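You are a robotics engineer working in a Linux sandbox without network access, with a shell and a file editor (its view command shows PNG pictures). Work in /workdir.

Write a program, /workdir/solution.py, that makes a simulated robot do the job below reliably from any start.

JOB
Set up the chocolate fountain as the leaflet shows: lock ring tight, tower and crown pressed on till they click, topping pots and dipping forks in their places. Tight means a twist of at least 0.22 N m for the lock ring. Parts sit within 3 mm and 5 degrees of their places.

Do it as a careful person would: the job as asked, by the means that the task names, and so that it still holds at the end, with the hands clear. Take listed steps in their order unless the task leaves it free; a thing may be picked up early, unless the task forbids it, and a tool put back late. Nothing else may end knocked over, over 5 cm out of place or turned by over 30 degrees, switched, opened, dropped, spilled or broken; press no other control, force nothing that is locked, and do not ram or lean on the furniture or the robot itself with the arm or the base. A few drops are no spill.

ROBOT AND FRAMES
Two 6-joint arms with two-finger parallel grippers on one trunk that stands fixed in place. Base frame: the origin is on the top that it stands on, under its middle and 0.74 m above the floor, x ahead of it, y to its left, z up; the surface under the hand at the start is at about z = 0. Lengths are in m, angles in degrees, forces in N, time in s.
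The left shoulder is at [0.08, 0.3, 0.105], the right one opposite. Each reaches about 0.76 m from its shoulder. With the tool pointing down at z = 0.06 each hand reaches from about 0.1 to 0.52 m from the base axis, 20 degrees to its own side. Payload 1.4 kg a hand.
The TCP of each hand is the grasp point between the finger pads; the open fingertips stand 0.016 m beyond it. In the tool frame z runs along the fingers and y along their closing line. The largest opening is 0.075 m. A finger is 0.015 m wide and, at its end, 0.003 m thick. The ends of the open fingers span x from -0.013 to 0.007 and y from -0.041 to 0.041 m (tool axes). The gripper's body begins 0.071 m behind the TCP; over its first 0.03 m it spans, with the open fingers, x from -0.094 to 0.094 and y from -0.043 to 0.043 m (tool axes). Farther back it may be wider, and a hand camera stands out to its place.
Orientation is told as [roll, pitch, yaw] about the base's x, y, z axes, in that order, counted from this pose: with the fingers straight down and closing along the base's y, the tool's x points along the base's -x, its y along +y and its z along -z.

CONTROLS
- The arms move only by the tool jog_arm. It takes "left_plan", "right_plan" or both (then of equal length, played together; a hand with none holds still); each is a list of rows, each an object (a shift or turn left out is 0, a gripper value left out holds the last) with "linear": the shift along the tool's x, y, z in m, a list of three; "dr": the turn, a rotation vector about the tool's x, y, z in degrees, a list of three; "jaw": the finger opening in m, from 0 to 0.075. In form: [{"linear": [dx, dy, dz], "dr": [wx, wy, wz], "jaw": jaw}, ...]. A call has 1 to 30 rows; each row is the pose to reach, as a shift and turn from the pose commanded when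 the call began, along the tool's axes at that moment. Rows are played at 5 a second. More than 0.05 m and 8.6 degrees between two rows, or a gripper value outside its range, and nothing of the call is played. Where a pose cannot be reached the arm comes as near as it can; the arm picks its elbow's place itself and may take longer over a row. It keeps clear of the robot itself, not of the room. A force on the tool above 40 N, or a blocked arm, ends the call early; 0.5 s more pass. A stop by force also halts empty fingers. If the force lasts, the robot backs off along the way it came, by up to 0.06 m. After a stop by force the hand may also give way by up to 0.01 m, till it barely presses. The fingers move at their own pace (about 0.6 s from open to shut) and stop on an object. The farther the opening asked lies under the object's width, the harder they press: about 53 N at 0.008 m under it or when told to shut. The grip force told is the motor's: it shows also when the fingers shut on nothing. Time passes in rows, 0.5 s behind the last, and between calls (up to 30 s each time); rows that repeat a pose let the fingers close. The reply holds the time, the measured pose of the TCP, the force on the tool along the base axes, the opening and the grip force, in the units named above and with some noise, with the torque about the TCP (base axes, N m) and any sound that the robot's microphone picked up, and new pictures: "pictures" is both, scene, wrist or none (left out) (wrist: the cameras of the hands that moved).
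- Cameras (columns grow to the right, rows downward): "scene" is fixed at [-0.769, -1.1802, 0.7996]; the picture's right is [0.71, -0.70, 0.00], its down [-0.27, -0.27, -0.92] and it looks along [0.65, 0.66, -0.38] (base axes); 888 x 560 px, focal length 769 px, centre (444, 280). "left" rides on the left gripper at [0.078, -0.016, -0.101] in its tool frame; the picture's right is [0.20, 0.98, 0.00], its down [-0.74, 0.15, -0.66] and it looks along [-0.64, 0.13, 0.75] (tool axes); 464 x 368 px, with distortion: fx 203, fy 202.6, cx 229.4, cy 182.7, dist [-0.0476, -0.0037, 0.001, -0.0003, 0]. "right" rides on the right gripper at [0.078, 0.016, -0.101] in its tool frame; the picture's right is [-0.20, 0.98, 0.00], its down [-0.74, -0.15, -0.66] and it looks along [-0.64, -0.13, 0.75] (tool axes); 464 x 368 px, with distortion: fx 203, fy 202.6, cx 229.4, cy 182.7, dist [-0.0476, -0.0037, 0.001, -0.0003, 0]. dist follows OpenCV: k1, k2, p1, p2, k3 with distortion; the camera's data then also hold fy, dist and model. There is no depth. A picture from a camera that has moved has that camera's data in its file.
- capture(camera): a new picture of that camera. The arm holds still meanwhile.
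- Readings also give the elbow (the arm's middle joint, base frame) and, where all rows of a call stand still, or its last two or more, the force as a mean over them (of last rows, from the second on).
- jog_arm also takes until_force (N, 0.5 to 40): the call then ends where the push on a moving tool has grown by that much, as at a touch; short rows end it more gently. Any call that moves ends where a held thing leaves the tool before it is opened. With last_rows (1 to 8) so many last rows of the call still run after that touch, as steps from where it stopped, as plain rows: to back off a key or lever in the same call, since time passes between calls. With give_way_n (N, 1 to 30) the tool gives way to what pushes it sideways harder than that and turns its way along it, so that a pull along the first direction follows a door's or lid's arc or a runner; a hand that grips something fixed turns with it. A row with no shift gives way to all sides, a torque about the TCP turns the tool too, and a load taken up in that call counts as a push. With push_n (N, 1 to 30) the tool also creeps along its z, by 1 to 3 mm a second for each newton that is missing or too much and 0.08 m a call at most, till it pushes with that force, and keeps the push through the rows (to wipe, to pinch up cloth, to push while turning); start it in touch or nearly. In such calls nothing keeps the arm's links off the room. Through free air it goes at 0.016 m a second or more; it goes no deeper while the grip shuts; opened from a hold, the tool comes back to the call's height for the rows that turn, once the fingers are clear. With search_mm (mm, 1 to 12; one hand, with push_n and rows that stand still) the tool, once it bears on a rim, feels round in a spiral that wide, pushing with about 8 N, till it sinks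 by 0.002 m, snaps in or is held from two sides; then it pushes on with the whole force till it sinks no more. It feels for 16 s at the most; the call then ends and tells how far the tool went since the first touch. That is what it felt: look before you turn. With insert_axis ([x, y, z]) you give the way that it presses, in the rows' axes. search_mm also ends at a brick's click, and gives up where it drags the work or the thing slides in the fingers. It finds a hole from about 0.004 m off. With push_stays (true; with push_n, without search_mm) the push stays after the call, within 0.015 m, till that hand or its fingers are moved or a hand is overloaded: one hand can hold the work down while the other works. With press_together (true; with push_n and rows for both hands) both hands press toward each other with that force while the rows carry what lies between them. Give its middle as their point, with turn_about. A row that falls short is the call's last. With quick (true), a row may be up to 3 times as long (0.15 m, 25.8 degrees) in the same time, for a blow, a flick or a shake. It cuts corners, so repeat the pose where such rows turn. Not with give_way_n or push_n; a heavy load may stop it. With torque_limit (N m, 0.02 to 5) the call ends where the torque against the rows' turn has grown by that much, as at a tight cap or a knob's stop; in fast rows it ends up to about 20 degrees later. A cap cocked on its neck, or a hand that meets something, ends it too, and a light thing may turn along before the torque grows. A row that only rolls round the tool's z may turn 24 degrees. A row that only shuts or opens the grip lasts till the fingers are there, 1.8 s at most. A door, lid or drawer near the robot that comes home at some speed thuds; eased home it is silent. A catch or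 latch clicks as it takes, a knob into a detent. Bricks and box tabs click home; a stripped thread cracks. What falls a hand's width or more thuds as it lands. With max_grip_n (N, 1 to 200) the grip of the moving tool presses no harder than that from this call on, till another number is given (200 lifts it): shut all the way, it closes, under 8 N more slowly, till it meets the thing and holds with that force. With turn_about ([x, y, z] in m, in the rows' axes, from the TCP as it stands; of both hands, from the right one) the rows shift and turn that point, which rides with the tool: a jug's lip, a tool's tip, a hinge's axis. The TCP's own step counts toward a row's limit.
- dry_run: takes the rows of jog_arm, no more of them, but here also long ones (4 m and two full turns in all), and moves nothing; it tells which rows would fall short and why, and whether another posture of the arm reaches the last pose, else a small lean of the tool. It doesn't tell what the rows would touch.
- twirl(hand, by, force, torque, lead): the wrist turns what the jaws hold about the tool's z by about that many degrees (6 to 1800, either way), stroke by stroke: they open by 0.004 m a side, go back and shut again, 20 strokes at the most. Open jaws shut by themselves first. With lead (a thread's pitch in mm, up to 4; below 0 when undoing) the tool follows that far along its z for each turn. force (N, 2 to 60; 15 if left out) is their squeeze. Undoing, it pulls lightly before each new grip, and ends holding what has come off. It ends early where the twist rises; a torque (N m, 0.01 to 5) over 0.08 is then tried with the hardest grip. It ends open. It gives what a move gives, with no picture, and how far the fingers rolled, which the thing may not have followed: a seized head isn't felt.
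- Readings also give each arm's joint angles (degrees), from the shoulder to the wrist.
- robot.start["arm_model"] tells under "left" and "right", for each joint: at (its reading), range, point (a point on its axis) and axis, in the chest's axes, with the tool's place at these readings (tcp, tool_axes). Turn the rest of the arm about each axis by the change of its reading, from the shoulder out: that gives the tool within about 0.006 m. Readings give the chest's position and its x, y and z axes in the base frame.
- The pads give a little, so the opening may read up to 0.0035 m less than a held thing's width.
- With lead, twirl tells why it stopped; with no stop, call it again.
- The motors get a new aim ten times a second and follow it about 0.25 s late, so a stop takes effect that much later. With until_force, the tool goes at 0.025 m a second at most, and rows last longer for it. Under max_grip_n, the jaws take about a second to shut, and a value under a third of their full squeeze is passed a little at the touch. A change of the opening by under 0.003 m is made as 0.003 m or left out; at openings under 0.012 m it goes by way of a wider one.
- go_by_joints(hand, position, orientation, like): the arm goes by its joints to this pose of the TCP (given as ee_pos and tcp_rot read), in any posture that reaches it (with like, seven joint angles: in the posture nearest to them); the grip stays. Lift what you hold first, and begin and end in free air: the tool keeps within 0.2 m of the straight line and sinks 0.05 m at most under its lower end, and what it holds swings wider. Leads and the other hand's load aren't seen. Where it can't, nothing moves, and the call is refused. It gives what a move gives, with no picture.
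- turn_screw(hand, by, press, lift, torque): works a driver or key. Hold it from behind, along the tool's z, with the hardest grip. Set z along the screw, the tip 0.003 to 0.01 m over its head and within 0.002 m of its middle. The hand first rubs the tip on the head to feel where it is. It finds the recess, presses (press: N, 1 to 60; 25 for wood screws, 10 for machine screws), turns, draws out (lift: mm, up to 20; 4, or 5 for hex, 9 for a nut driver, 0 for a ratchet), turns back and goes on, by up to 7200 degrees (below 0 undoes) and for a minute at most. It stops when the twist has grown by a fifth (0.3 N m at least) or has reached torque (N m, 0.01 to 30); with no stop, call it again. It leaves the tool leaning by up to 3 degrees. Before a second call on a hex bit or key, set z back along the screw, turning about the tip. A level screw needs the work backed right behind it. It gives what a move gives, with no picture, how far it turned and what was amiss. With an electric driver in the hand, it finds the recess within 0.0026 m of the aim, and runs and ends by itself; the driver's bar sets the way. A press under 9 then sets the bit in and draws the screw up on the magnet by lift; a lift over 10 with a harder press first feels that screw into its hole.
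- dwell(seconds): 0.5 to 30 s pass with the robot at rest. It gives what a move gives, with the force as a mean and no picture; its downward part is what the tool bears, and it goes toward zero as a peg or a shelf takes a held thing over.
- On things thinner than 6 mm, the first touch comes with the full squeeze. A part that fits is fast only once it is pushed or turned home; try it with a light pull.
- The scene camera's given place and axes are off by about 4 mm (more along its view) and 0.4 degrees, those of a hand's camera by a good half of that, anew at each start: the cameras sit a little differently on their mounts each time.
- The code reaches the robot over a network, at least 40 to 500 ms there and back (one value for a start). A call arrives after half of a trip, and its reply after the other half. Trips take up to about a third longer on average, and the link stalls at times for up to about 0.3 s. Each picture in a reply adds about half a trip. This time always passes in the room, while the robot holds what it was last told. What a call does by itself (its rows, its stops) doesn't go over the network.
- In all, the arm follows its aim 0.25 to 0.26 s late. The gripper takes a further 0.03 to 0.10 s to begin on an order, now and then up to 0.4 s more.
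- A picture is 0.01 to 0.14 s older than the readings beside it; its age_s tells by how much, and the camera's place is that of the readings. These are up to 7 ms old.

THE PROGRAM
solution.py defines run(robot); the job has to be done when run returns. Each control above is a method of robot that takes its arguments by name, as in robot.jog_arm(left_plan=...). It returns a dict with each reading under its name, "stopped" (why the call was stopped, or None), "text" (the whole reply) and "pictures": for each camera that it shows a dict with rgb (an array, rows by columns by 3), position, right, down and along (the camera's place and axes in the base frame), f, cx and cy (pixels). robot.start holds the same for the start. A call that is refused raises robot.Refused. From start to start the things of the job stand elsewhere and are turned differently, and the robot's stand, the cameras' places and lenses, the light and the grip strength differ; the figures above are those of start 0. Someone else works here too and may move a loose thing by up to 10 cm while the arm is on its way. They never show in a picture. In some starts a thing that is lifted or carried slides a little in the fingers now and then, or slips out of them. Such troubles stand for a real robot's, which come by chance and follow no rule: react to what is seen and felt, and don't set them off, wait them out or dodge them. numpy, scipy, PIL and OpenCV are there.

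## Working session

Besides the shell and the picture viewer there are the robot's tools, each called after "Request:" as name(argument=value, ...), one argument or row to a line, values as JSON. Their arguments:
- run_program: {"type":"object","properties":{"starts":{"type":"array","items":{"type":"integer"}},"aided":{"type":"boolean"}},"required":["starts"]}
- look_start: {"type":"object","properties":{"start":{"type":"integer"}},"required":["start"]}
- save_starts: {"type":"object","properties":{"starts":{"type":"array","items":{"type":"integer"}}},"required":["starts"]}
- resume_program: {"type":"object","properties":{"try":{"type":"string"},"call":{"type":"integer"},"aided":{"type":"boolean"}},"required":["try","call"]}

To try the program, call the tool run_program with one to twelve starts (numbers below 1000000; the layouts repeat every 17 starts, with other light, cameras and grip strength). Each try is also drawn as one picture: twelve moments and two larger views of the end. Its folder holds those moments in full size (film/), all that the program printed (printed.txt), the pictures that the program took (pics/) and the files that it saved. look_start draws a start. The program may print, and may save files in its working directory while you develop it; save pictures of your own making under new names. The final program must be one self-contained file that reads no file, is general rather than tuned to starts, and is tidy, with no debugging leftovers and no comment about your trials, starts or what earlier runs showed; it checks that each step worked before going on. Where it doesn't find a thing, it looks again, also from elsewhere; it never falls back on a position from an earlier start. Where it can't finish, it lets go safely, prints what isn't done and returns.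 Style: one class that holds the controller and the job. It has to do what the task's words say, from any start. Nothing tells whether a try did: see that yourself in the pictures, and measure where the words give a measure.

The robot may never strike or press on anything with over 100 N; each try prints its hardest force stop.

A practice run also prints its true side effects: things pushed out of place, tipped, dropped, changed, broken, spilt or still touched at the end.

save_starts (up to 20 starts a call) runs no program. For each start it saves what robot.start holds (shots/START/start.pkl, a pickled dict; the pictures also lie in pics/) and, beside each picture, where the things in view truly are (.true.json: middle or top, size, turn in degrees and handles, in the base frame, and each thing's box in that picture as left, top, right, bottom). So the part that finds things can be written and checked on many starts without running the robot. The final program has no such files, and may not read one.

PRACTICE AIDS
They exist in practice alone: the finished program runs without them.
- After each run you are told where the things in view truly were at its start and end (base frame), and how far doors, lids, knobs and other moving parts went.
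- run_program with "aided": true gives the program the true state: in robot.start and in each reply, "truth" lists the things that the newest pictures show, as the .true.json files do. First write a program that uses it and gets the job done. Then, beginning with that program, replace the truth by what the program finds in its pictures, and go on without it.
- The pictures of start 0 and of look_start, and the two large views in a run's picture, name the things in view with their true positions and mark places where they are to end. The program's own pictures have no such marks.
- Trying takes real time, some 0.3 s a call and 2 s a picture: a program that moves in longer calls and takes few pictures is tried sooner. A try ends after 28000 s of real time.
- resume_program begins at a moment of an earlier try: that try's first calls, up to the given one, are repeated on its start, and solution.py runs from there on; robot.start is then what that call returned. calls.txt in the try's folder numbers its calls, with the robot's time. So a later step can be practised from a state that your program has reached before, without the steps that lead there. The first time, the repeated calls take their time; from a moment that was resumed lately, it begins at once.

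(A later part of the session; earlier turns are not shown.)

```bash
cd /workdir; cat src/e_vision* src/f_motion*
```

```text
    # ---- Pictures ----

    @staticmethod
    def told_camera(picture):
        pose = shift(*(1000 * np.array(picture['position'])))
        axes = np.column_stack([picture['right'], picture['down'], picture['along']])
        pose[:3, :3] = Rotation.from_matrix(axes).as_matrix()
        return pose

    @staticmethod
    def project(view, points):
        """The pixels of points in the camera's frame."""
        lens = view.lens
        depth = np.maximum(points[..., 2], 1.0)
        x, y = points[..., 0] / depth, points[..., 1] / depth
        k1, k2, p1, p2, k3 = lens['dist']
        square = np.minimum(x * x + y * y, 3.0)
        scale = 1 + square * (k1 + square * (k2 + square * k3))
        return np.stack([lens['f'] * (x * scale + 2 * p1 * x * y + p2 * (square + 2 * x * x)) + lens['cx'],
                         lens['fy'] * (y * scale + 2 * p2 * x * y + p1 * (square + 2 * y * y)) + lens['cy']], -1)

    @staticmethod
    def pick_pixels(image, pixels, *layer):
        """An image's values at these pixels; outside it, those at its border."""
        columns = np.clip(pixels[..., 0] + 0.5, 0, image.shape[1] - 1).astype(int)
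        rows = np.clip(pixels[..., 1] + 0.5, 0, image.shape[0] - 1).astype(int)
        return image[(rows, columns, *layer)]

    def uncovered(self, view, tool, gap):
        """The part of a picture that a hand at this pose before the camera doesn't cover."""
        covered = np.ones(view.lens['rgb'].shape[:2], np.uint8)
        covered[3:-3, 3:-3] = 0
        pieces = [[(x, side * y, z) for z, back, thick in pair for x in (back, FINGER_EDGE)
                   for y in (gap / 2, gap / 2 + thick)] for pair in zip(FINGER, FINGER[1:]) for side in (-1, 1)]
        pieces.append([(x, y, z) for x in (-94, 8) for y in (-45, 45) for z in (-62, -160)])
        for piece in pieces:
            pixels = self.project(view, carry(tool, np.array(piece, float)))
            cv2.fillConvexPoly(covered, cv2.convexHull(np.int32(pixels)), 1)
        return cv2.dilate(covered, np.ones((7, 7), np.uint8)) == 0

    def look(self, hand):
        """Takes a picture with a hand's camera."""
        picture = self.robot.capture(camera=hand)['pictures'][hand]
        view = SimpleNamespace(hand=hand, q=self.joints(hand), lens=picture, maps={},
                               mount=inverse(self.read_pose(hand)) @ self.told_camera(picture),
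                               image=cv2.GaussianBlur(picture['rgb'].astype(np.float32), (0, 0), 0.7))
        view.free = self.uncovered(view, inverse(view.mount), self.opening(hand))
        if hand == self.witness:
            other = OTHER[hand]
            view.free &= self.uncovered(view, inverse(self.camera(view)) @ self.pose(other), self.opening(other))
        self.loosen(hand, np.exp(-norm(view.q - self.posture[hand]) / 25))
        self.posture[hand] = view.q
        return view

    def camera(self, view, state=None):
        state = self.state if state is None else state
        error = twist(state[..., self.slot[view.hand][MOUNT]])
        return self.links(view.hand, view.q, state)[-1] @ view.mount @ error

    @staticmethod
    def edge_map(view, blur):
        """How clearly, in per cent, an edge of each of eight directions passes near each pixel."""
        if blur not in view.maps:
            across, down = cv2.Sobel(view.image, -1, 1, 0) / 8, cv2.Sobel(view.image, -1, 0, 1) / 8
            layers = []
            for angle in np.arange(8) * 22.5:
                strength = norm(across * cos(angle) + down * sin(angle))
                strength = np.maximum(strength - 1.5 * norm(down * cos(angle) - across * sin(angle)) - 1, 0)
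                strength = np.float32(view.free * strength / (strength + 4))
                near = cv2.GaussianBlur(cv2.dilate(strength, np.ones((2 * blur - 1,) * 2)), (0, 0), 0.6 * blur)
                layers.append(np.int8(np.round(100 * (near - 0.7 * cv2.blur(near, (31, 31)))) * view.free))
            view.maps[blur] = np.stack(layers, -1)
        return view.maps[blur]

    @staticmethod
    def hues(rgb):
        """How much more red and how much more blue than green there is, as logarithms."""
        return np.log((rgb[..., ::2] + 4) / (rgb[..., 1:2] + 4))

    def colour_map(self, view, colour):
        """How well each pixel fits a colour, from 0 to 1; the board's wood serves as the reference."""
        if colour not in view.maps:
            red, blue = np.moveaxis(self.hues(view.image) - self.wood[view.hand], -1, 0)
            light = np.log((view.image[..., 1] + 4) / np.median(view.image[view.free, 1] + 4))
            ramp = lambda value, no, yes: np.clip((value - no) / (yes - no), 0, 1)
            fits = {'wood': lambda: ramp(np.hypot(red, blue), 0.2, 0.1),
                    'pink': lambda: ramp(red, 0.0, 0.15) * ramp(blue, 0.12, 0.24),
                    'red': lambda: ramp(red, 0.4, 0.65),
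                    'teal': lambda: ramp(red, -0.35, -0.55),
                    'yellow': lambda: ramp(blue, -0.3, -0.55) * ramp(red, 0.35, 0.2),
                    'pale': lambda: ramp(blue - red, 0.06, 0.16) * ramp(abs(red + 0.12), 0.25, 0.15),
                    'dark': lambda: ramp(light, -0.4, -0.7)}
            view.maps[colour] = np.float16(fits[colour]() * view.free)
        return view.maps[colour]

    def tint(self, view, name, seen):
        """The share of a thing's body that has its colour in the picture."""
        model = self.model[name]
        pixels = self.project(view, carry(seen, model.spots))
        fits = self.pick_pixels(self.colour_map(view, model.colour), pixels).sum(-1, dtype=float)
        return fits / (self.pick_pixels(view.free, pixels).sum(-1) + 2)

    def score(self, view, name, seen, guesses, blur, camera=None):
        """How well the picture bears out each of many poses before the camera, all near `seen`."""
        points, tangents = self.edges(name, seen, camera)
        stride = max(1, len(points) // 120)
        points, tangents = points[::stride], tangents[::stride]
        pixels = self.project(view, carry(guesses, points))
        along = self.project(view, carry(seen, points + 0.1 * tangents)) - self.project(view, carry(seen, points))
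        direction = np.round(atan(along[:, 0], -along[:, 1]) / 22.5).astype(int) % 8
        found = self.pick_pixels(self.edge_map(view, blur), pixels, direction)
        return found.sum(-1, dtype=float) / 100 / (len(points) + 5) + 0.15 * self.tint(view, name, guesses)

    def match(self, view, seen, points, tangents, reach):
        """Seeks each edge point in the picture, across the edge and up to `reach` pixels away."""
        pixels = self.project(view, carry(seen, points))
        shows = self.pick_pixels(view.free, pixels)
        points, pixels = points[shows], pixels[shows]
        if not len(points):
            return points, pixels, np.zeros(0), np.zeros(0, bool)
        along = self.project(view, carry(seen, points + 0.1 * tangents[shows])) - pixels
        along /= norm(along)[:, None] + 1e-9
        across = np.c_[-along[:, 1], along[:, 0]]
        steps = np.arange(-reach - 1, reach + 1.01, 0.5)
        lines = [np.float32(pixels[:, None] + steps[:, None] * across[:, None] + k * along[:, None])
                 for k in (-1, 0, 1)]
        lines = np.array([cv2.remap(view.image, line, None, cv2.INTER_LINEAR) for line in lines])
        profile = lines.mean(0)
        rise = norm(profile[:, 2:] - profile[:, :-2])
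        aslant = norm(lines[2] - lines[0])[:, 2:-2] / 2
        peak = (rise[:, 1:-1] >= rise[:, 2:]) & (rise[:, 1:-1] > rise[:, :-2]) & (rise[:, 1:-1] > 2 * aslant)
        merit = peak * np.sqrt(rise[:, 1:-1]) * np.exp(-0.5 * (steps[2:-2] / (0.6 * reach)) ** 2)
        rows, best = np.arange(len(points)), merit.argmax(1) + 1
        before, top, after = (rise[rows, best + k] for k in (-1, 0, 1))
        offset = steps[best + 1] + 0.25 * (before - after) / np.minimum(before - 2 * top + after, -1e-6)
        found = (merit.max(1) > 0) & (top > 2.5)
        return points, across, np.where(found, offset, 0), found

    def refine(self, view, name, seen, expected, doubt, camera=None, reaches=(4, 3, 2, 1.5, 1.5)):
        """Fits a thing's edges to the picture, starting at `seen` and drawn toward `expected`."""
        pull = np.linalg.inv(doubt + 1e-6 * np.eye(6))
        nudges = twist(np.vstack([np.zeros(6), 0.01 * np.eye(6)]))
        for reach in reaches:
            points, across, offset, found = self.match(view, seen, *self.edges(name, seen, camera), reach)
            pixels = self.project(view, carry(seen @ nudges, points))
            slopes = ((pixels[1:] - pixels[0]) * across).sum(-1).T / 0.01
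            strayed, step = untwist(inverse(expected) @ seen), np.zeros(6)
            for _ in range(3):
                weights = found / (1 + ((offset - slopes @ step) / (0.3 * reach)) ** 2) / 0.7 ** 2
                knows = slopes.T @ (slopes * weights[:, None])
                step = np.linalg.solve(knows + pull, slopes.T @ (weights * offset) - pull @ strayed)
            seen = seen @ twist(step)
        left = offset - slopes @ step
        hits = (found & (abs(left) < 0.7)).sum()
        strayed = untwist(inverse(expected) @ seen)
        return SimpleNamespace(seen=seen, knows=knows, urge=slopes.T @ (weights * left), hits=hits,
                               count=len(points), share=hits / (len(points) + 3), surprise=strayed @ pull @ strayed)

    # ---- The filter ----

    def reset(self, indices, doubt):
        self.spread[indices] = self.spread[:, indices] = 0
        self.spread[np.ix_(indices, indices)] = doubt

    def loosen(self, hand, kept):
        """Keeps only a share of the arm's left-over error, as after a change of posture."""
        rest = self.slot[hand][REST]
        self.state[rest] *= kept
        self.spread[rest] *= kept
        self.spread[:, rest] *= kept
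        self.spread[rest, rest] += (1 - kept ** 2) * ARM_SPREAD[REST] ** 2

    def held(self, hand):
        return next((name for name in self.anchor if self.bearer[name] == hand), None)

    def pose(self, name, state=None):
        """The pose in the room of a thing or a tool."""
        state = self.state if state is None else state
        if name in SIDE:
            return self.links(name, self.joints(name), state)[-1]
        pose = self.anchor[name] @ twist(state[..., self.slot[name]])
        return self.pose(self.bearer[name], state) @ pose if self.bearer[name] else pose

    def middle(self, name):
        return carry(self.pose(name), self.model[name].middle[None])[0]

    def suppose(self, name, pose, spread, bearer=None):
        """Starts a thing's estimate anew, on the board, on the base or in a hand."""
        self.anchor[name] = inverse(self.pose(bearer)) @ pose if bearer else pose
        self.bearer[name] = bearer
        self.state[self.slot[name]] = 0
        self.reset(self.slot[name], 0)
        self.unsettle(name, spread)

    def unsettle(self, name, spread):
        """Widens the doubt about a thing: along and about the room's axes, or the tool's if it's held."""
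        frame = self.pose(self.bearer[name]) @ shift(0, 0, 10) if self.bearer[name] in SIDE else shift(*self.middle(name))
        frame = inverse(self.pose(name)) @ frame
        slopes = untwist(frame @ twist(0.001 * np.diag(spread)) @ inverse(frame)) / 0.001
        self.spread[np.ix_(self.slot[name], self.slot[name])] += slopes.T @ slopes

    def predict(self, view, name, state):
        """A thing's pose before the camera, and how that changes with the state."""
        used = np.concatenate([self.slot[key] for key in {view.hand, name, self.bearer[name] or name}])
        used = np.append(used, self.scale[name])
        states = np.tile(state, (len(used) + 1, 1))
        states[np.arange(len(used)) + 1, used] += 0.001
        seen = inverse(self.camera(view, states)) @ self.pose(name, states)
        seen[:, :3, 3] *= 1 + states[:, self.scale[name], None] / 100
        slopes = np.zeros((6, len(state)))
        slopes[:, used] = untwist(inverse(seen[0]) @ seen[1:]).T / 0.001
        return seen[0], slopes

    def locate(self, view, name):
        """The best fit of a thing within the doubt that the filter has of it."""
        expected, slopes = self.predict(view, name, self.state)
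        doubt = slopes @ self.spread @ slopes.T + 1e-6 * np.eye(6)
        camera = self.camera(view)
        points = self.edges(name, expected, camera)[0]
        pixels = self.project(view, carry(expected, points))
        if self.pick_pixels(view.free, pixels).sum() < 12:
            return None
        root = np.linalg.cholesky(doubt)
        draws = self.random.normal(size=(1500, 6))
        wander = np.median(norm(self.project(view, carry(expected @ twist(draws[:40] @ root.T), points)) - pixels))
        starts = [expected]
        if wander > 1.5:
            for blur, scatter in ((3, 0), (2, 3.0), (1, 1.5)):
                if scatter:
                    draws = np.repeat(draws[:25], 30, 0) + self.random.normal(size=(750, 6)) * min(scatter / wander, 0.7)
                else:
                    draws *= 1.4
                merit = self.score(view, name, expected, expected @ twist(draws @ root.T), blur, camera)
                draws = draws[np.argsort(0.002 * norm(draws) ** 2 - merit)]
            starts += list(expected @ twist(draws[[0, 3, 12]] @ root.T))
        fits = [self.refine(view, name, start, expected, doubt, camera) for start in starts]
        return max(fits, key=lambda fit: fit.share - 0.003 * fit.surprise)

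    def absorb(self, view, name, fit):
        """Updates the filter with a fit."""
        soften = np.eye(6) + fit.knows @ np.diag([0.2, 0.2, 0.2, 0.15, 0.15, 0.15]) ** 2
        knows, urge = np.linalg.solve(soften, fit.knows), np.linalg.solve(soften, fit.urge)
        state = self.state
        for _ in range(3):
            seen, slopes = self.predict(view, name, state)
            before = untwist(inverse(fit.seen) @ seen) + slopes @ (self.state - state)
            gain = self.spread @ slopes.T @ np.linalg.inv(np.eye(6) + knows @ slopes @ self.spread @ slopes.T)
            state = self.state + gain @ (urge - knows @ before)
        self.state = state
        self.spread -= gain @ knows @ slopes @ self.spread
        self.spread = (self.spread + self.spread.T) / 2

    def observe(self, view, name, least=0.43):
        """Measures a thing in a picture; tells whether it was there, or None if its place doesn't show."""
        fit = self.locate(view, name)
        there = fit and bool(fit.share - fit.surprise / 150 >= least and fit.surprise < 35)
        if there:
            self.absorb(view, name, fit)
        return there
    # ---- Clearance and paths ----

    @staticmethod
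    def finger_balls(gap):
        balls = []
        for z, back, thick in FINGER[:-1]:
            r = thick / 2
            balls += [(x, side * (gap / 2 + r), min(z, FINGER[0][0] - r), r) for side in (-1, 1)
                      for x in np.linspace(back + r, FINGER_EDGE - r, 3 + (z < -5) + 2 * (z < -40))]
        return np.array(balls)

    def hand_balls(self, hand, gap):
        """The hand as balls (x, y, z, radius) in the tool's frame; the camera's is the last."""
        lens = self.mount[hand] @ shift(0, 0, -14)
        body = [(x, y, -74, 13) for x in np.linspace(-82, -6, 5) for y in np.linspace(-32, 32, 4)]
        body += [(-84, 0, -96, 17)] + [(-44, 0, z, 31) for z in (-100, -125, -150, -175)]
        body += [(*p, 7) for p in np.linspace((-5, 0, -123), lens[:3, 3], 6)[:-1]] + [(*lens[:3, 3], 18)]
        return np.vstack([self.finger_balls(gap), body])

    @staticmethod
    def arm_balls(frames):
        """The upper arm, the forearm and the wrist's motors as centres and radii."""
        shoulder, elbow, wrist = (frame[..., None, :3, 3] for frame in frames[:3])
        shares = np.linspace(0, 1, 7)[:, None]
        motor = carry(frames[3], np.array([(-42.0, 0, 0), (-65, 0, 0)]))
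        centres = np.concatenate([shoulder + shares * (elbow - shoulder), elbow + shares * (wrist - elbow), motor], -2)
        return centres, np.r_[np.full(14, 42.0), 37, 37]

    def fixed_gap(self, points):
        """The distance from the leaflet behind the board, the cloths at its ends and the forks' holder."""
        x, y, z = np.moveaxis(points - self.board, -1, 0)
        leaflet = np.maximum((192 - x) * cos(30) + z * sin(30), np.maximum(abs(y) - 215, z - 270))
        right_cloth = np.maximum(np.maximum(y + 440, z - 120), x - 110)
        left_cloth = np.maximum(np.maximum(455 - y, z - 55), x - 120)
        holder = np.maximum(np.maximum(abs(x - 137) - 20, abs(y + 360) - 60), z - 38)
        peg = np.maximum(np.hypot(x - PEG[0], y - PEG[1]) - 3, z - 23)
        return np.min([leaflet, right_cloth, left_cloth, holder, peg], 0) - self.board_doubt

    def things_gap(self, points, names):
        flat = points.reshape(-1, 3)
        gaps = np.full(len(flat), float(FAR))
        for name in names:
            model, pose = self.model[name], self.pose(name)
            near = np.flatnonzero(norm(flat - carry(pose, model.middle[None])) < model.extent + FAR)
            gaps[near] = np.minimum(gaps[near], self.gap(name, carry(inverse(pose), flat[near])))
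        return gaps.reshape(points.shape[:-1])

    def sight(self, eyes, point, but):
        """How far the lines from these eyes to a point pass from all things but one."""
        rays = point + (eyes - point) * np.linspace(0.15, 0.9, 10)[:, None, None]
        return self.things_gap(rays, [name for name in self.anchor if name != but]).min(0)

    def clearance(self, hand, q, opening=None, load=None, beside=None):
        """The least free space round the arm at each row of joints, negative where they can't be had.

        `load` holds the points of a carried thing in the tool's frame. With the `opening` of
        a grip, the fingers' ends are meant to come close to things. The other arm is where
        it stands now, or at the joints `beside`.
        """
        frames = self.links(hand, q)
        balls = self.hand_balls(hand, opening or self.opening(hand))
        if load is not None:
            balls = np.vstack([np.c_[load, np.zeros(len(load))], balls])
        arm, arm_radii = self.arm_balls(frames)
        centres = np.concatenate([arm[:, 7:], carry(frames[-1], balls[:, :3])], 1)
        radii = np.r_[arm_radii[7:], balls[:, 3]]
        other = OTHER[hand]
        names = [name for name in self.anchor if name != self.held(hand)]
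        gaps = np.min([centres[..., 2] - (BOARD if opening else self.floor), self.fixed_gap(centres), self.things_gap(centres, names)], 0)
        gaps = gaps - radii
        if opening:
            tips, fingers = balls[:, 2] >= 0, balls[:, 2] > -62
            gaps[:, -len(balls):] = gaps[:, -len(balls):] * (1 + fingers + tips) + 12 * tips
        room = gaps.min(1)

        robot = to_segment(centres, *MAST) - 55
        for side in SIDE.values():
            robot = np.minimum(robot, to_segment(centres, (60, 300 * side, 0), (60, 300 * side, 100)) - 80)
        shoulder, along = arm[:, :1], arm[:, 6:7] - arm[:, :1]
        share = np.clip(((centres[:, 7:] - shoulder) * along).sum(-1) / UPPER_ARM ** 2, 0, 1)
        robot[:, 7:] = np.minimum(robot[:, 7:], norm(centres[:, 7:] - shoulder - share[..., None] * along) - 62)
        far = self.links(other, self.joints(other) if beside is None else beside)
        spine = [frame[:3, 3] for frame in far] + [carry(far[3], np.array([[-65.0, 0, 0]]))[0]]
        spine += list(carry(far[4], np.array([(-44.0, 0, -65), self.mount[other][:3, 3]])))
        for a, b, width in ((0, 1, 70), (1, 2, 70), (2, 6, 65), (3, 5, 60), (6, 4, 80), (6, 7, 45)):
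            robot = np.minimum(robot, to_segment(centres, spine[a], spine[b]) - width)
        return np.min([room, 4 * (robot - radii).min(1), 10 * (self.joint_room(hand, q) - 1)], 0)

    def load(self, hand):
        """Points all over the thing that a hand holds, in the tool's frame."""
        name = self.held(hand)
        if name is None:
            return None
        points = self.model[name].points
        return carry(inverse(self.pose(hand)) @ self.pose(name), points[::max(1, len(points) // 50)])

    def route(self, hand, goal, margin=14.0):
        """Joint waypoints to the goal through free air, keeping a carried thing about as upright as it is."""
        start, load, name = self.joints(hand), self.load(hand), self.held(hand)
        ends = np.array([start, goal])
        spare = np.minimum(self.clearance(hand, ends, load=load), margin) - 1.5
        in_hand = inverse(self.pose(hand)) @ self.pose(name) if name else np.eye(4)
        tipping = lean(self.links(hand, ends)[-1] @ in_hand).max() + 12 if name else 180

        def passable(q):
            away = norm(q[:, None] - ends)
            need = np.minimum(spare + 0.5 * away, margin).min(1)
            return (self.clearance(hand, q, load=load) >= need) & (lean(self.links(hand, q)[-1] @ in_hand) <= tipping)

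        def free(a, b):
            return passable(np.linspace(a, b, int(abs(b - a).max() / 1.5) + 2)).all()

        if free(start, goal):
            return [goal]
        for scatter in (1.0, 2.0, 3.0):
            shares = self.random.choice([0, 0, 1, 1, 0.25, 0.5, 0.75], size=(600, 1))
            noise = self.random.normal(size=(600, 6)) * self.random.uniform(0.1, scatter, (600, 1))
            nodes = start + shares * (goal - start) + noise * (15, 15, 15, 15, 15, 25)
            if tipping < 45:
                carried = self.links(hand, nodes)[-1] @ in_hand
                upright = shift(*carried[:, :3, 3].T) @ turn('z', atan(carried[:, 1, 0], carried[:, 0, 0]))
                nodes = self.solve(hand, upright @ inverse(in_hand))
            nodes = np.vstack([ends, nodes[passable(nodes)][:150]])
            cost = norm((nodes[:, None] - nodes) * (1, 1, 1, 0.6, 0.6, 0.4)) ** 1.2 + 10
            cost[0, 1] = cost[1, 0] = 0
            checked = set()
            while len(checked) < 250:
                total, previous = dijkstra(cost, indices=1, return_predecessors=True)
                if np.isinf(total[0]):
                    break
                path = [0]
                while path[-1] != 1:
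                    path.append(previous[path[-1]])
                for a, b in zip(path, path[1:]):
                    if (a, b) not in checked:
                        checked.add((a, b))
                        if not free(nodes[a], nodes[b]):
                            cost[a, b] = cost[b, a] = 0
                            break
                else:
                    return list(nodes[path[1:]])
        return None

    # ---- Moving ----

    def take_reply(self, reply):
        self.reading.update({key: value for key, value in reply.items() if key.startswith(tuple(SIDE))})
        self.sounds += str(reply.get('heard', ''))

    def play(self, hand, poses, jaw=None, **options):
        """Commands poses in the motors' terms; tells whether all of them were played."""
        if jaw is not None:
            self.jaw[hand] = float(np.clip(jaw, 0, OPEN))
        path = [self.aim[hand]]
        for pose in poses:
            step = untwist(inverse(path[-1]) @ pose)
            count = 1 + int(max(norm(step[:3]) / 48, norm(step[3:]) / 8.3))
            path += list(path[-1] @ twist(np.linspace(0, step, count + 1)[1:]))
        for first in range(1, len(path), 30):
            part = np.array(path[first:first + 30])
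            rows = [{'linear': (step[:3] / 1000).tolist(), 'dr': step[3:].tolist(), 'jaw': self.jaw[hand] / 1000}
                    for step in untwist(inverse(self.aim[hand]) @ part)]
            reply = self.robot.jog_arm(**{hand + '_plan': rows}, **options)
            self.take_reply(reply)
            self.aim[hand] = part[-1]
            if reply['stopped'] or any('out of reach' in key for key in reply):
                self.aim[hand] = self.read_pose(hand)
                self.lag[hand], self.give[hand] = np.zeros((2, 6))
                return False
        return True

    def follow(self, hand, waypoints, pace=40.0, **options):
        """Plays a path of joint waypoints, easing in and out."""
        corners = [self.told_joints(hand, self.aim[hand]), *waypoints]
        poses = self.chain(hand, np.vstack([np.linspace(a, b, 150) for a, b in zip(corners, corners[1:])]))[-1]
        steps = untwist(inverse(poses[:-1]) @ poses[1:])
        rows = np.r_[0, np.cumsum(np.maximum(norm(steps[:, :3]) / pace, norm(steps[:, 3:]) / 7))]
        strides = np.arange(int(rows[-1]) + 3)
        strides = np.cumsum(np.minimum(np.minimum(strides, strides[::-1]) + 1, 3) / 3)
        chosen = np.minimum(np.searchsorted(rows, strides / strides[-1] * rows[-1]), len(poses) - 1)
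        return self.play(hand, [*poses[chosen], poses[-1]], **options)

    def travel(self, hand, goal):
        """Goes to these joints through free air; tells whether it got there."""
        waypoints = self.route(hand, goal)
        self.lag[hand], self.give[hand] = np.zeros((2, 6))
        return waypoints is not None and self.follow(hand, waypoints, 30.0 if self.held(hand) else 40.0)

    def aimed(self, hand):
        """The true pose that the tool is being drawn to."""
        return self.links(hand, self.told_joints(hand, nudge(self.aim[hand], -self.lag[hand])) - self.give[hand])[-1]

    def trace(self, hand, tools, push=0.0, **options):
        """Takes the tool through true poses, one a row, while it bears straight down with `push` newtons."""
        q = self.solve(hand, np.array(tools))
        heights = self.chain(hand, q[:, None] + np.vstack([np.zeros(6), 0.01 * np.eye(6)]))[-1][..., 2, 3]
        levers = np.degrees(heights[:, 1:] - heights[:, :1]) / 10
        give = -GIVE * levers * np.reshape(push, (-1, 1))
        self.give[hand] = give[-1]
        return self.play(hand, nudge(self.chain(hand, q + give)[-1], self.lag[hand]), **options)

    def glide(self, hand, tool, pace=12.0, **options):
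        """Takes the tool straight to a true pose."""
        start = self.aimed(hand)
        step = untwist(inverse(start) @ tool)
        shares = np.linspace(0, 1, 2 + int(max(norm(step[:3]) / pace, norm(step[3:]) / 4)))[1:, None]
        return self.trace(hand, start @ twist(shares * step), **options)

    def settle(self, hand, tool, within=0.8):
        """Glides in free air and makes up for the joints' lag; tells whether the tool got near."""
        for _ in range(3):
            if not self.glide(hand, tool):
                return False
            miss = norm(self.pose(hand)[:3, 3] - tool[:3, 3])
            aim, read = self.aim[hand], self.read_pose(hand)
            lag = np.r_[aim[:3, 3] - read[:3, 3], untwist(aim @ inverse(read))[3:]]
            self.lag[hand] += 0.8 * (lag - self.lag[hand])
            if miss < within:
                break
        return miss < within + 3

    def grip(self, hand, opening, **options):
        """Moves the fingers alone."""
        self.play(hand, [self.aim[hand]] * 3, opening, **options)

    def viewpoints(self, hand, target, distances, slants=(0, 55), count=3000):
        """Joint rows from which the camera has the target in the clear part of its picture."""
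        uniform = lambda low, high: self.random.uniform(low, high, count)
        cameras = (shift(*target) @ turn('z', uniform(0, 360)) @ turn('y', 180 + uniform(*slants))
                   @ shift(0, 0, -uniform(*distances)) @ turn('z', uniform(0, 360))
                   @ turn('y', uniform(-15, 15)) @ turn('x', uniform(-26, -16)))
        q = self.solve(hand, cameras @ inverse(self.mount[hand]))
        q = q[self.joint_room(hand, q) > 4]
        return q[self.clearance(hand, q, load=self.load(hand)) > 22] if len(q) else q
```

```bash
cd /workdir; cat src/g_find* src/h_plan*
```

```text
    # ---- Finding things ----

    def visit(self, hand, options, cost):
        """Goes to the cheapest reachable row of joints and takes a picture there."""
        for q in options[np.argsort(cost)[:4]]:
            if self.travel(hand, q):
                return self.look(hand)
        return None

    def spot_base(self, view):
        """Seeks the base at each large pink patch of a picture, at any heading."""
        count, _, boxes, middles = cv2.connectedComponentsWithStats(np.uint8(self.colour_map(view, 'pink') > 0.5))
        camera, lens, best = self.camera(view), view.lens, None
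        for patch in 1 + np.argsort(-boxes[1:, cv2.CC_STAT_AREA])[:3]:
            ray = camera[:3, :3] @ [*((middles[patch] - (lens['cx'], lens['cy'])) / lens['f']), 1]
            x, y, _ = camera[:3, 3] + ray * (60 - camera[2, 3]) / min(ray[2], -0.1)
            if boxes[patch, cv2.CC_STAT_AREA] < 600 or abs(y) > 330:
                continue
            steps = np.mgrid[-28:29:4, -28:29:4].reshape(2, -1)
            poses = shift(x + steps[0], y + steps[1], BOARD) @ turn('z', np.arange(0, 360, 4.0))[:, None]
            seen = inverse(camera) @ poses
            merit = np.array([self.score(view, 'base', row[len(row) // 2], row, 3) for row in seen])
            for heading in np.argsort(-merit.max(1))[:5]:
                pose = poses[heading, merit[heading].argmax()]
                self.suppose('base', pose, (30, 30, 0.05, 0.02, 0.02, 5))
                fit = self.locate(view, 'base')
                if fit and (best is None or fit.share > best[0].share):
                    best = fit, pose
        self.anchor.pop('base', None)
        if best is None or best[0].share < 0.45:
            return False
        self.suppose('base', best[1], (30, 30, 0.05, 0.02, 0.02, 5))
        self.absorb(view, 'base', best[0])
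        return True

    def find_base(self, hand):
        for target in ((240, 10, 50), (240, 100, 50), (240, -80, 50), (330, 10, 50)):
            options = self.viewpoints(hand, target, (300, 380), (0, 35))
            view = self.visit(hand, options, norm(options - self.joints(hand)))
            if view and self.spot_base(view):
                return True
        return False

    def calibrate(self, hand, count=8):
        """Learns an arm's errors from pictures of the base in widely differing postures; gives these pictures."""
        options = self.viewpoints(hand, self.pose('base')[:3, 3] + (0, 0, 40), (210, 330), (0, 60), 12000)
        chosen, views = [np.argmin(norm(options - self.joints(hand)))], []
        while len(chosen) < count:
            chosen.append(np.argmax(norm((options[:, None] - options[chosen]) * (1, 1, 1, 1, 1, 0.5)).min(1)))
        while chosen:
            index = min(chosen, key=lambda i: norm(options[i] - self.joints(hand)))
            chosen.remove(index)
            view = self.visit(hand, options[[index]], [0])
            if view and self.observe(view, 'base'):
                views.append(view)
        return views

    def sample(self, view, image, points):
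        """An image's values where these points of the room are seen, and how much each counts."""
        local = carry(inverse(self.camera(view)), points)
        pixels = self.project(view, local)
        return self.pick_pixels(image, pixels), self.pick_pixels(view.free, pixels) * (300 / norm(local)) ** 4

    def find_board(self, views):
        """Takes the wood's colour from behind the base, and lays the board where the pictures show most of it."""
        behind = self.pose('base')[:3, 3] + np.mgrid[90:200:10, -200:201:10, 0:1].reshape(3, -1).T
        for hand in SIDE:
            samples = [self.sample(view, view.image, behind) for view in views if view.hand == hand]
            self.wood[hand] = np.median(self.hues(np.vstack([rgb[weight > 0] for rgb, weight in samples])), 0)
        grid = np.moveaxis(np.mgrid[0:800:4, -720:720:4, BOARD:BOARD + 1][..., 0], 0, -1)
        wood, total = 0, 0.05
        for view in views:
            view.maps.clear()
            fits, weight = self.sample(view, self.colour_map(view, 'wood'), grid)
            wood, total = wood + (fits - 0.45) * weight, total + weight
        merit = cv2.blur(wood / total, (BOARD_HALF[1] // 2, BOARD_HALF[0] // 2), borderType=cv2.BORDER_CONSTANT)
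        self.board = grid[np.unravel_index(merit.argmax(), merit.shape)] * (1, 1, 0)

    def park(self, hand):
        return norm(self.joints(hand) - PARKED) < 5 or self.travel(hand, PARKED)

    def make_way(self, hand):
        """Parks the other arm."""
        self.witness = None
        return self.park(OTHER[hand])

    def quality(self, view, cameras, points):
        """How poorly each camera pose shows each point, in mm of an upright view's distance."""
        around = np.array([(0, 0, 0), (18, 0, 0), (-18, 0, 0), (0, 18, 0), (0, -18, 0)])
        local = carry(inverse(cameras), (points + around[:, None]).reshape(-1, 3))
        local = local.reshape(local.shape[:-2] + (5, -1, 3))
        shows = self.pick_pixels(view.free, self.project(view, local)).all(-2)
        above = np.maximum(cameras[..., 2, 3, None] - points[:, 2], 1)
        return np.where(shows, norm(local[..., 0, :, :]) ** 2 / above, np.inf)

    def survey(self, hand, points, most=11):
        """Takes pictures from above till each point shows well in several of them."""
        last = self.look(hand)
        targets = points[self.random.choice(len(points), 30)]
        options = np.vstack([self.viewpoints(hand, target, (170, 300), (0, 45), 500) for target in targets])[:900]
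        worth = lambda view, cameras: np.clip((600 - self.quality(view, cameras, points)) / 300, 0, 1)
        shown = np.array([worth(last, camera) for camera in self.links(hand, options)[-1] @ self.mount[hand]])
        wanted, views = np.ones(len(points)), []
        while len(views) < most and len(options) and (shown @ wanted).max() > 0.012 * len(points):
            gain = shown @ wanted
            view = self.visit(hand, options, norm(options - self.joints(hand)) / 1500 - gain / gain.max())
            if view is None:
                break
            self.observe(view, 'base')
            views.append(view)
            wanted *= 1 - 0.8 * worth(view, self.camera(view))
            fresh = norm(options - view.q) > 15
            options, shown = options[fresh], shown[fresh]
        return views

    def sweep(self, cells):
        """Surveys these cells of the table, low and high, each with the hand on its side."""
        across = cells[:, 1] if len(cells) > 60 else np.full(len(cells), cells[:, 1].mean())
        views = []
        for hand, side in reversed(SIDE.items()):
            own = cells[side * across > 0]
            if len(own) and self.make_way(hand):
                views += self.survey(hand, np.vstack([np.c_[own, np.full(len(own), z)] for z in (20.0, 95.0)]))
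        return views

    def cells(self, beyond):
        """The middles of 40 mm cells that cover the board and so much round it."""
        x, y = np.add(BOARD_HALF, beyond)
        return self.board[:2] + np.mgrid[20 - x:x:40, 20 - y:y:40].reshape(2, -1).T

    def best_views(self, views, points, count):
        """For each point, the pictures that show it best: near, steep and clear of the hand."""
        costs = np.array([self.quality(view, camera, points) for view, camera in views]).T
        return [[views[i] for i in np.argsort(row)[:count] if row[i] < 900] for row in costs]

    def attitudes(self, name, fallen):
        """The ways a thing may rest with its middle over the origin, each with its spread."""
        middle = self.model[name].middle
        if fallen:
            tip, height = LYING[name]
            return [(shift(0, 0, BOARD + height) @ turn('z', heading) @ turn('y', tip) @ shift(*-middle),
                     (4, 4, 1.5, 2, 2, 5)) for heading in range(0, 360, 8)]
        if name == 'auger':
            return [(shift(0, 0, BOARD) @ turn('z', spin), (3, 3, 0.7, 1, 1, 25)) for spin in range(0, 360, 60)]
        if name in SEATS:
            return [(shift(0, 0, BOARD - 1), (6, 6, 3, 8, 8, 0.1))]
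        if name in HOLES:
            return [(shift(0, 0, BOARD + 5), (3, 3, 0.7, 2, 2, 0.1))]
        return [(shift(0, 0, BOARD), (3, 3, 0.7, 0.5, 0.5, 0.1))]

    def candidates(self, name, views, attitudes, cells):
        """The likeliest distinct poses of a thing in these cells."""
        model, found = self.model[name], []
        others = [other for other in self.anchor if self.bearer[other] not in SIDE]
        taken = [(self.middle(other), self.model[other].radius) for other in others]
        steps = np.mgrid[-18:20:4, -18:20:4, 0:1].reshape(3, -1).T
        centres = np.c_[cells, np.full(len(cells), carry(attitudes[0][0], model.spots)[:, 2].mean())]
        for centre, chosen in zip(centres, self.best_views(views, centres, 4)):
            middles = centre + steps
            room = np.min([self.things_gap(middles, others), self.fixed_gap(middles) + 2 * self.board_doubt,
                           *(norm(middles - at) - 0.7 * radius for at, radius in taken)], 0)
            middles = middles[room > 0.7 * model.radius]
            if not (len(middles) and chosen):
                continue
            core = np.mean([self.sample(view, self.colour_map(view, model.colour), middles)[0] for view, _ in chosen], 0)
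            for attitude, spread in attitudes if core.max() > 0.2 else ():
                poses = shift(middles[:, 0], middles[:, 1], 0) @ attitude
                seen = [inverse(camera) @ poses for _, camera in chosen]
                tint = np.mean([self.tint(view, name, row) for (view, _), row in zip(chosen, seen)], 0)
                if tint.max() > 0.3:
                    best = tint > 0.7 * tint.max()
                    merit = np.mean([self.score(view, name, row[tint.argmax()], row[best], 2)
                                     for (view, _), row in zip(chosen, seen)], 0)
                    found.append((merit.max(), poses[best][merit.argmax()], spread))
        distinct = []
        for _, pose, spread in sorted(found, key=lambda entry: -entry[0])[:200]:
            if all(norm(pose[:3, 3] - other[:3, 3]) > 12 for other, _ in distinct):
                distinct.append((pose, spread))
        return distinct[:4 + len(attitudes) // 8]

    def try_pose(self, name, views, pose, spread):
        """How well the pictures bear out a thing near this pose, and the pose that fits best."""
        kept = self.state.copy(), self.spread.copy(), dict(self.anchor)
        self.suppose(name, pose, spread)
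        merits = []
        for view, camera in self.best_views(views, carry(pose, self.model[name].spots).mean(0)[None], 4)[0]:
            self.loosen(view.hand, 0)
            fit = self.locate(view, name)
            if fit:
                if not merits:
                    self.unsettle(name, (15, 15, 0, 0, 0, 0))
                merits.append(fit.share * min(1, 0.3 + self.tint(view, name, fit.seen)) - 0.004 * fit.surprise)
                self.absorb(view, name, fit)
        pose = self.pose(name)
        self.state, self.spread, self.anchor = kept
        return sum(merits) / (len(merits) + 0.3), pose

    def adopt(self, name, views, guesses, least=0.33, bearer=None):
        """Keeps the guess of a thing's pose that the pictures bear out best, if that is well enough."""
        tries = [(*self.try_pose(name, views, pose, spread), spread) for pose, spread in guesses]
        merit, pose, spread = max(tries, key=lambda entry: entry[0], default=(0, None, None))
        if merit > least:
            self.suppose(name, pose, spread, bearer)
        return merit > least

    def search(self, name, views, cells):
        """Seeks a thing on the table in these pictures, and keeps it if it's there."""
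        for view in views:
            view.maps.clear()
        views = [(view, self.camera(view)) for view in views]
        return any(self.adopt(name, views, self.candidates(name, views, self.attitudes(name, fallen), cells))
                   for fallen in (False, True)[:1 + (name in LYING)])

    def search_base(self, name):
        """Seeks a thing in its place, or caught above it, straight or cocked."""
        way, middle, place = PLACES[name], self.model[name].middle, self.place(name)
        tilts = [np.eye(4)] + [turn('z', side) @ turn('y', tilt) for side in range(0, 360, 60) for tilt in (14, 30)]
        poses = [place @ shift(*middle) @ up(gate - 5, tilt) @ shift(*-middle) for gate in way.gates for tilt in tilts]
        guesses = [(place, (2, 2, 3, 2, 2, 30)), (self.last_seen[name], (3, 3, 3, 4, 4, 10))]
        hand = 'left' if place[1, 3] > 0 else 'right'
        points = carry(place, middle + np.mgrid[-10:11:20, -10:11:20, 0:way.gates[0]:5].reshape(3, -1).T)
        views = [(view, self.camera(view)) for view in self.make_way(hand) and self.survey(hand, points, 4) or ()]
        return views and (self.adopt(name, views, guesses, 0.42, 'base')
                          or self.adopt(name, views, guesses + [(pose, (3, 3, 4, 7, 7, 10)) for pose in poses], 0.36, 'base'))

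    def forget(self, name):
        """Gives up the estimate of a thing that isn't where it should be."""
        self.last_seen[name] = self.pose(name)
        del self.anchor[name]
        self.bearer[name] = None

    def find(self, name):
        """Looks anew for a thing: where it was, round there, then all over the board and round it."""
        areas = [self.cells(30), self.cells(110)]
        if name in self.last_seen:
            was = self.last_seen[name][:2, 3]
            if norm(was - self.place(name)[:2, 3]) < 40 and self.search_base(name):
                return True
            areas.insert(0, areas[1][norm(areas[1] - was) < 150])
        return (any(self.search(name, self.sweep(cells), cells) for cells in areas)
                or name in self.last_seen and self.search_base(name))

    # ---- Choosing grips ----

    def place(self, name):
        """The pose that a thing has when it's mounted."""
        return self.pose('base') @ shift(*PLACES[name].at)

    def rate(self, hand, tools, opening, heights):
        """How comfortably the hand moves between two heights over each of these tool poses."""
        q = self.solve(hand, up(np.linspace(*heights, 4)[:, None], tools))
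        room = self.joint_room(hand, q).min(0)
        rating = np.minimum(3 * (room - 3), 20)
        able = rating > 0
        if able.any():
            free = self.clearance(hand, q[:, able].reshape(-1, 6), opening, beside=PARKED).reshape(4, -1).min(0)
            rating[able] = np.minimum(rating[able], free)
        rating = rating + 2 * np.minimum(rating - 4, 0) - abs(q[0, :, 4] - 90) / 25 - abs(q[0, :, 5]) / 50
        return np.where(able, rating, -np.inf)

    def best_spin(self, hand, name, pose, grip, heights=(0, LIFT)):
        """The best way round to hold a thing that is at this pose: its rating and the thing's pose."""
        kept = self.state.copy(), self.spread.copy(), dict(self.anchor), dict(self.bearer)
        self.suppose(name, pose, np.zeros(6))
        poses = pose @ turn('z', np.arange(0, 360, 5.0))
        rating = self.rate(hand, poses @ grip.pose, grip.opening, heights)
        if pose[2, 3] < 40 and norm(pose[:3, 3] - self.place(name)[:3, 3]) > 20:
            eyes = up(20, poses @ grip.pose @ self.mount[hand])[:, :3, 3]
            rating -= np.clip(12 - self.sight(eyes, self.middle(name), name), 0, 12)
        if lean(pose) > 45:
            rating[abs((poses @ grip.pose)[:, 2, 1]) > 0.3] = -np.inf
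            rating -= 15 * abs((poses @ grip.pose)[:, 2, 1])
        self.state, self.spread, self.anchor, self.bearer = kept
        return rating.max(), poses[rating.argmax()]

    def sift(self, name, pose, choices, heights=(0, LIFT)):
        """Those choices of a hand and a grip that also do for a thing at this pose, the best first."""
        kept = []
        for choice in choices:
            rating, spun = self.best_spin(choice.hand, name, pose, choice.grip, heights)
            ratings = choice.ratings + [rating]
            if rating > -18:
                kept.append(SimpleNamespace(hand=choice.hand, grip=choice.grip, ratings=ratings,
                                            spun=choice.spun if choice.ratings else spun,
                                            merit=min(ratings) + sum(ratings) / 10 - choice.grip.cost))
        return sorted(kept, key=lambda choice: -choice.merit)

    def choices(self, name, pose, ways=None, heights=(0, LIFT)):
        """The hands and grips that can hold a thing at this pose, the best first."""
        return self.sift(name, pose, [SimpleNamespace(hand=hand, grip=grip, ratings=[])
                                      for hand in SIDE for grip in ways or GRIPS[name]], heights)

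    def stopovers(self, name):
        """Free poses on the board from which one grip takes a thing to its place with ease."""
        way, model = PLACES[name], self.model[name]
        final = self.choices(name, self.place(name), heights=(way.end, way.clear))
        enough = min(EASY, final[0].merit - 3) if final else EASY
        lying = name in HOLES or (name in LYING and lean(self.pose(name)) > 45)
        attitudes = [pose for pose, _ in self.attitudes(name, True)[::4]] if lying else [shift(0, 0, BOARD)]
        spots = self.board + np.mgrid[-130:131:20, -360:361:20, 0:1].reshape(3, -1).T
        poses = shift(*spots.T)[:, None] @ np.array(attitudes)
        points = carry(poses, model.points[::len(model.points) // 24])
        others = [other for other in self.anchor if other != name]
        room = np.minimum(self.things_gap(points, others), self.fixed_gap(points)).min((1, 2))
        room[(abs(points - self.board)[..., :2] > BOARD_HALF).any((1, 2, 3))] = 0
        merit = np.minimum(room, 45) - norm(spots - (350, 0, 0)) / 15
        for _ in range(3 if lying else 12):
            best = np.argmax(np.where(room > 5, merit, -np.inf))
            room[norm(spots - spots[best]) < 45] = 0
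            onward = [(choice.merit, index) for index, pose in enumerate(poses[best])
                      for choice in self.sift(name, pose, final)[:1]]
            yield from (poses[best, index] for ease, index in sorted(onward, reverse=True) if ease > enough)

    def plan(self, name):
        """The hand and grip that take a thing to its place, or to a stopover if that is awkward; or None."""
        way = PLACES[name]
        first = self.choices(name, self.pose(name))
        best = self.sift(name, self.place(name), first, (way.end, way.clear))[:1]
        self.detour = False
        if first and not (best and best[0].merit > EASY - 4):
            for spot in self.stopovers(name):
                for choice in self.sift(name, spot, first)[:1]:
                    if not best or choice.merit > best[0].merit + 4:
                        self.detour = True
                        return choice
        return best[0] if best else None
```

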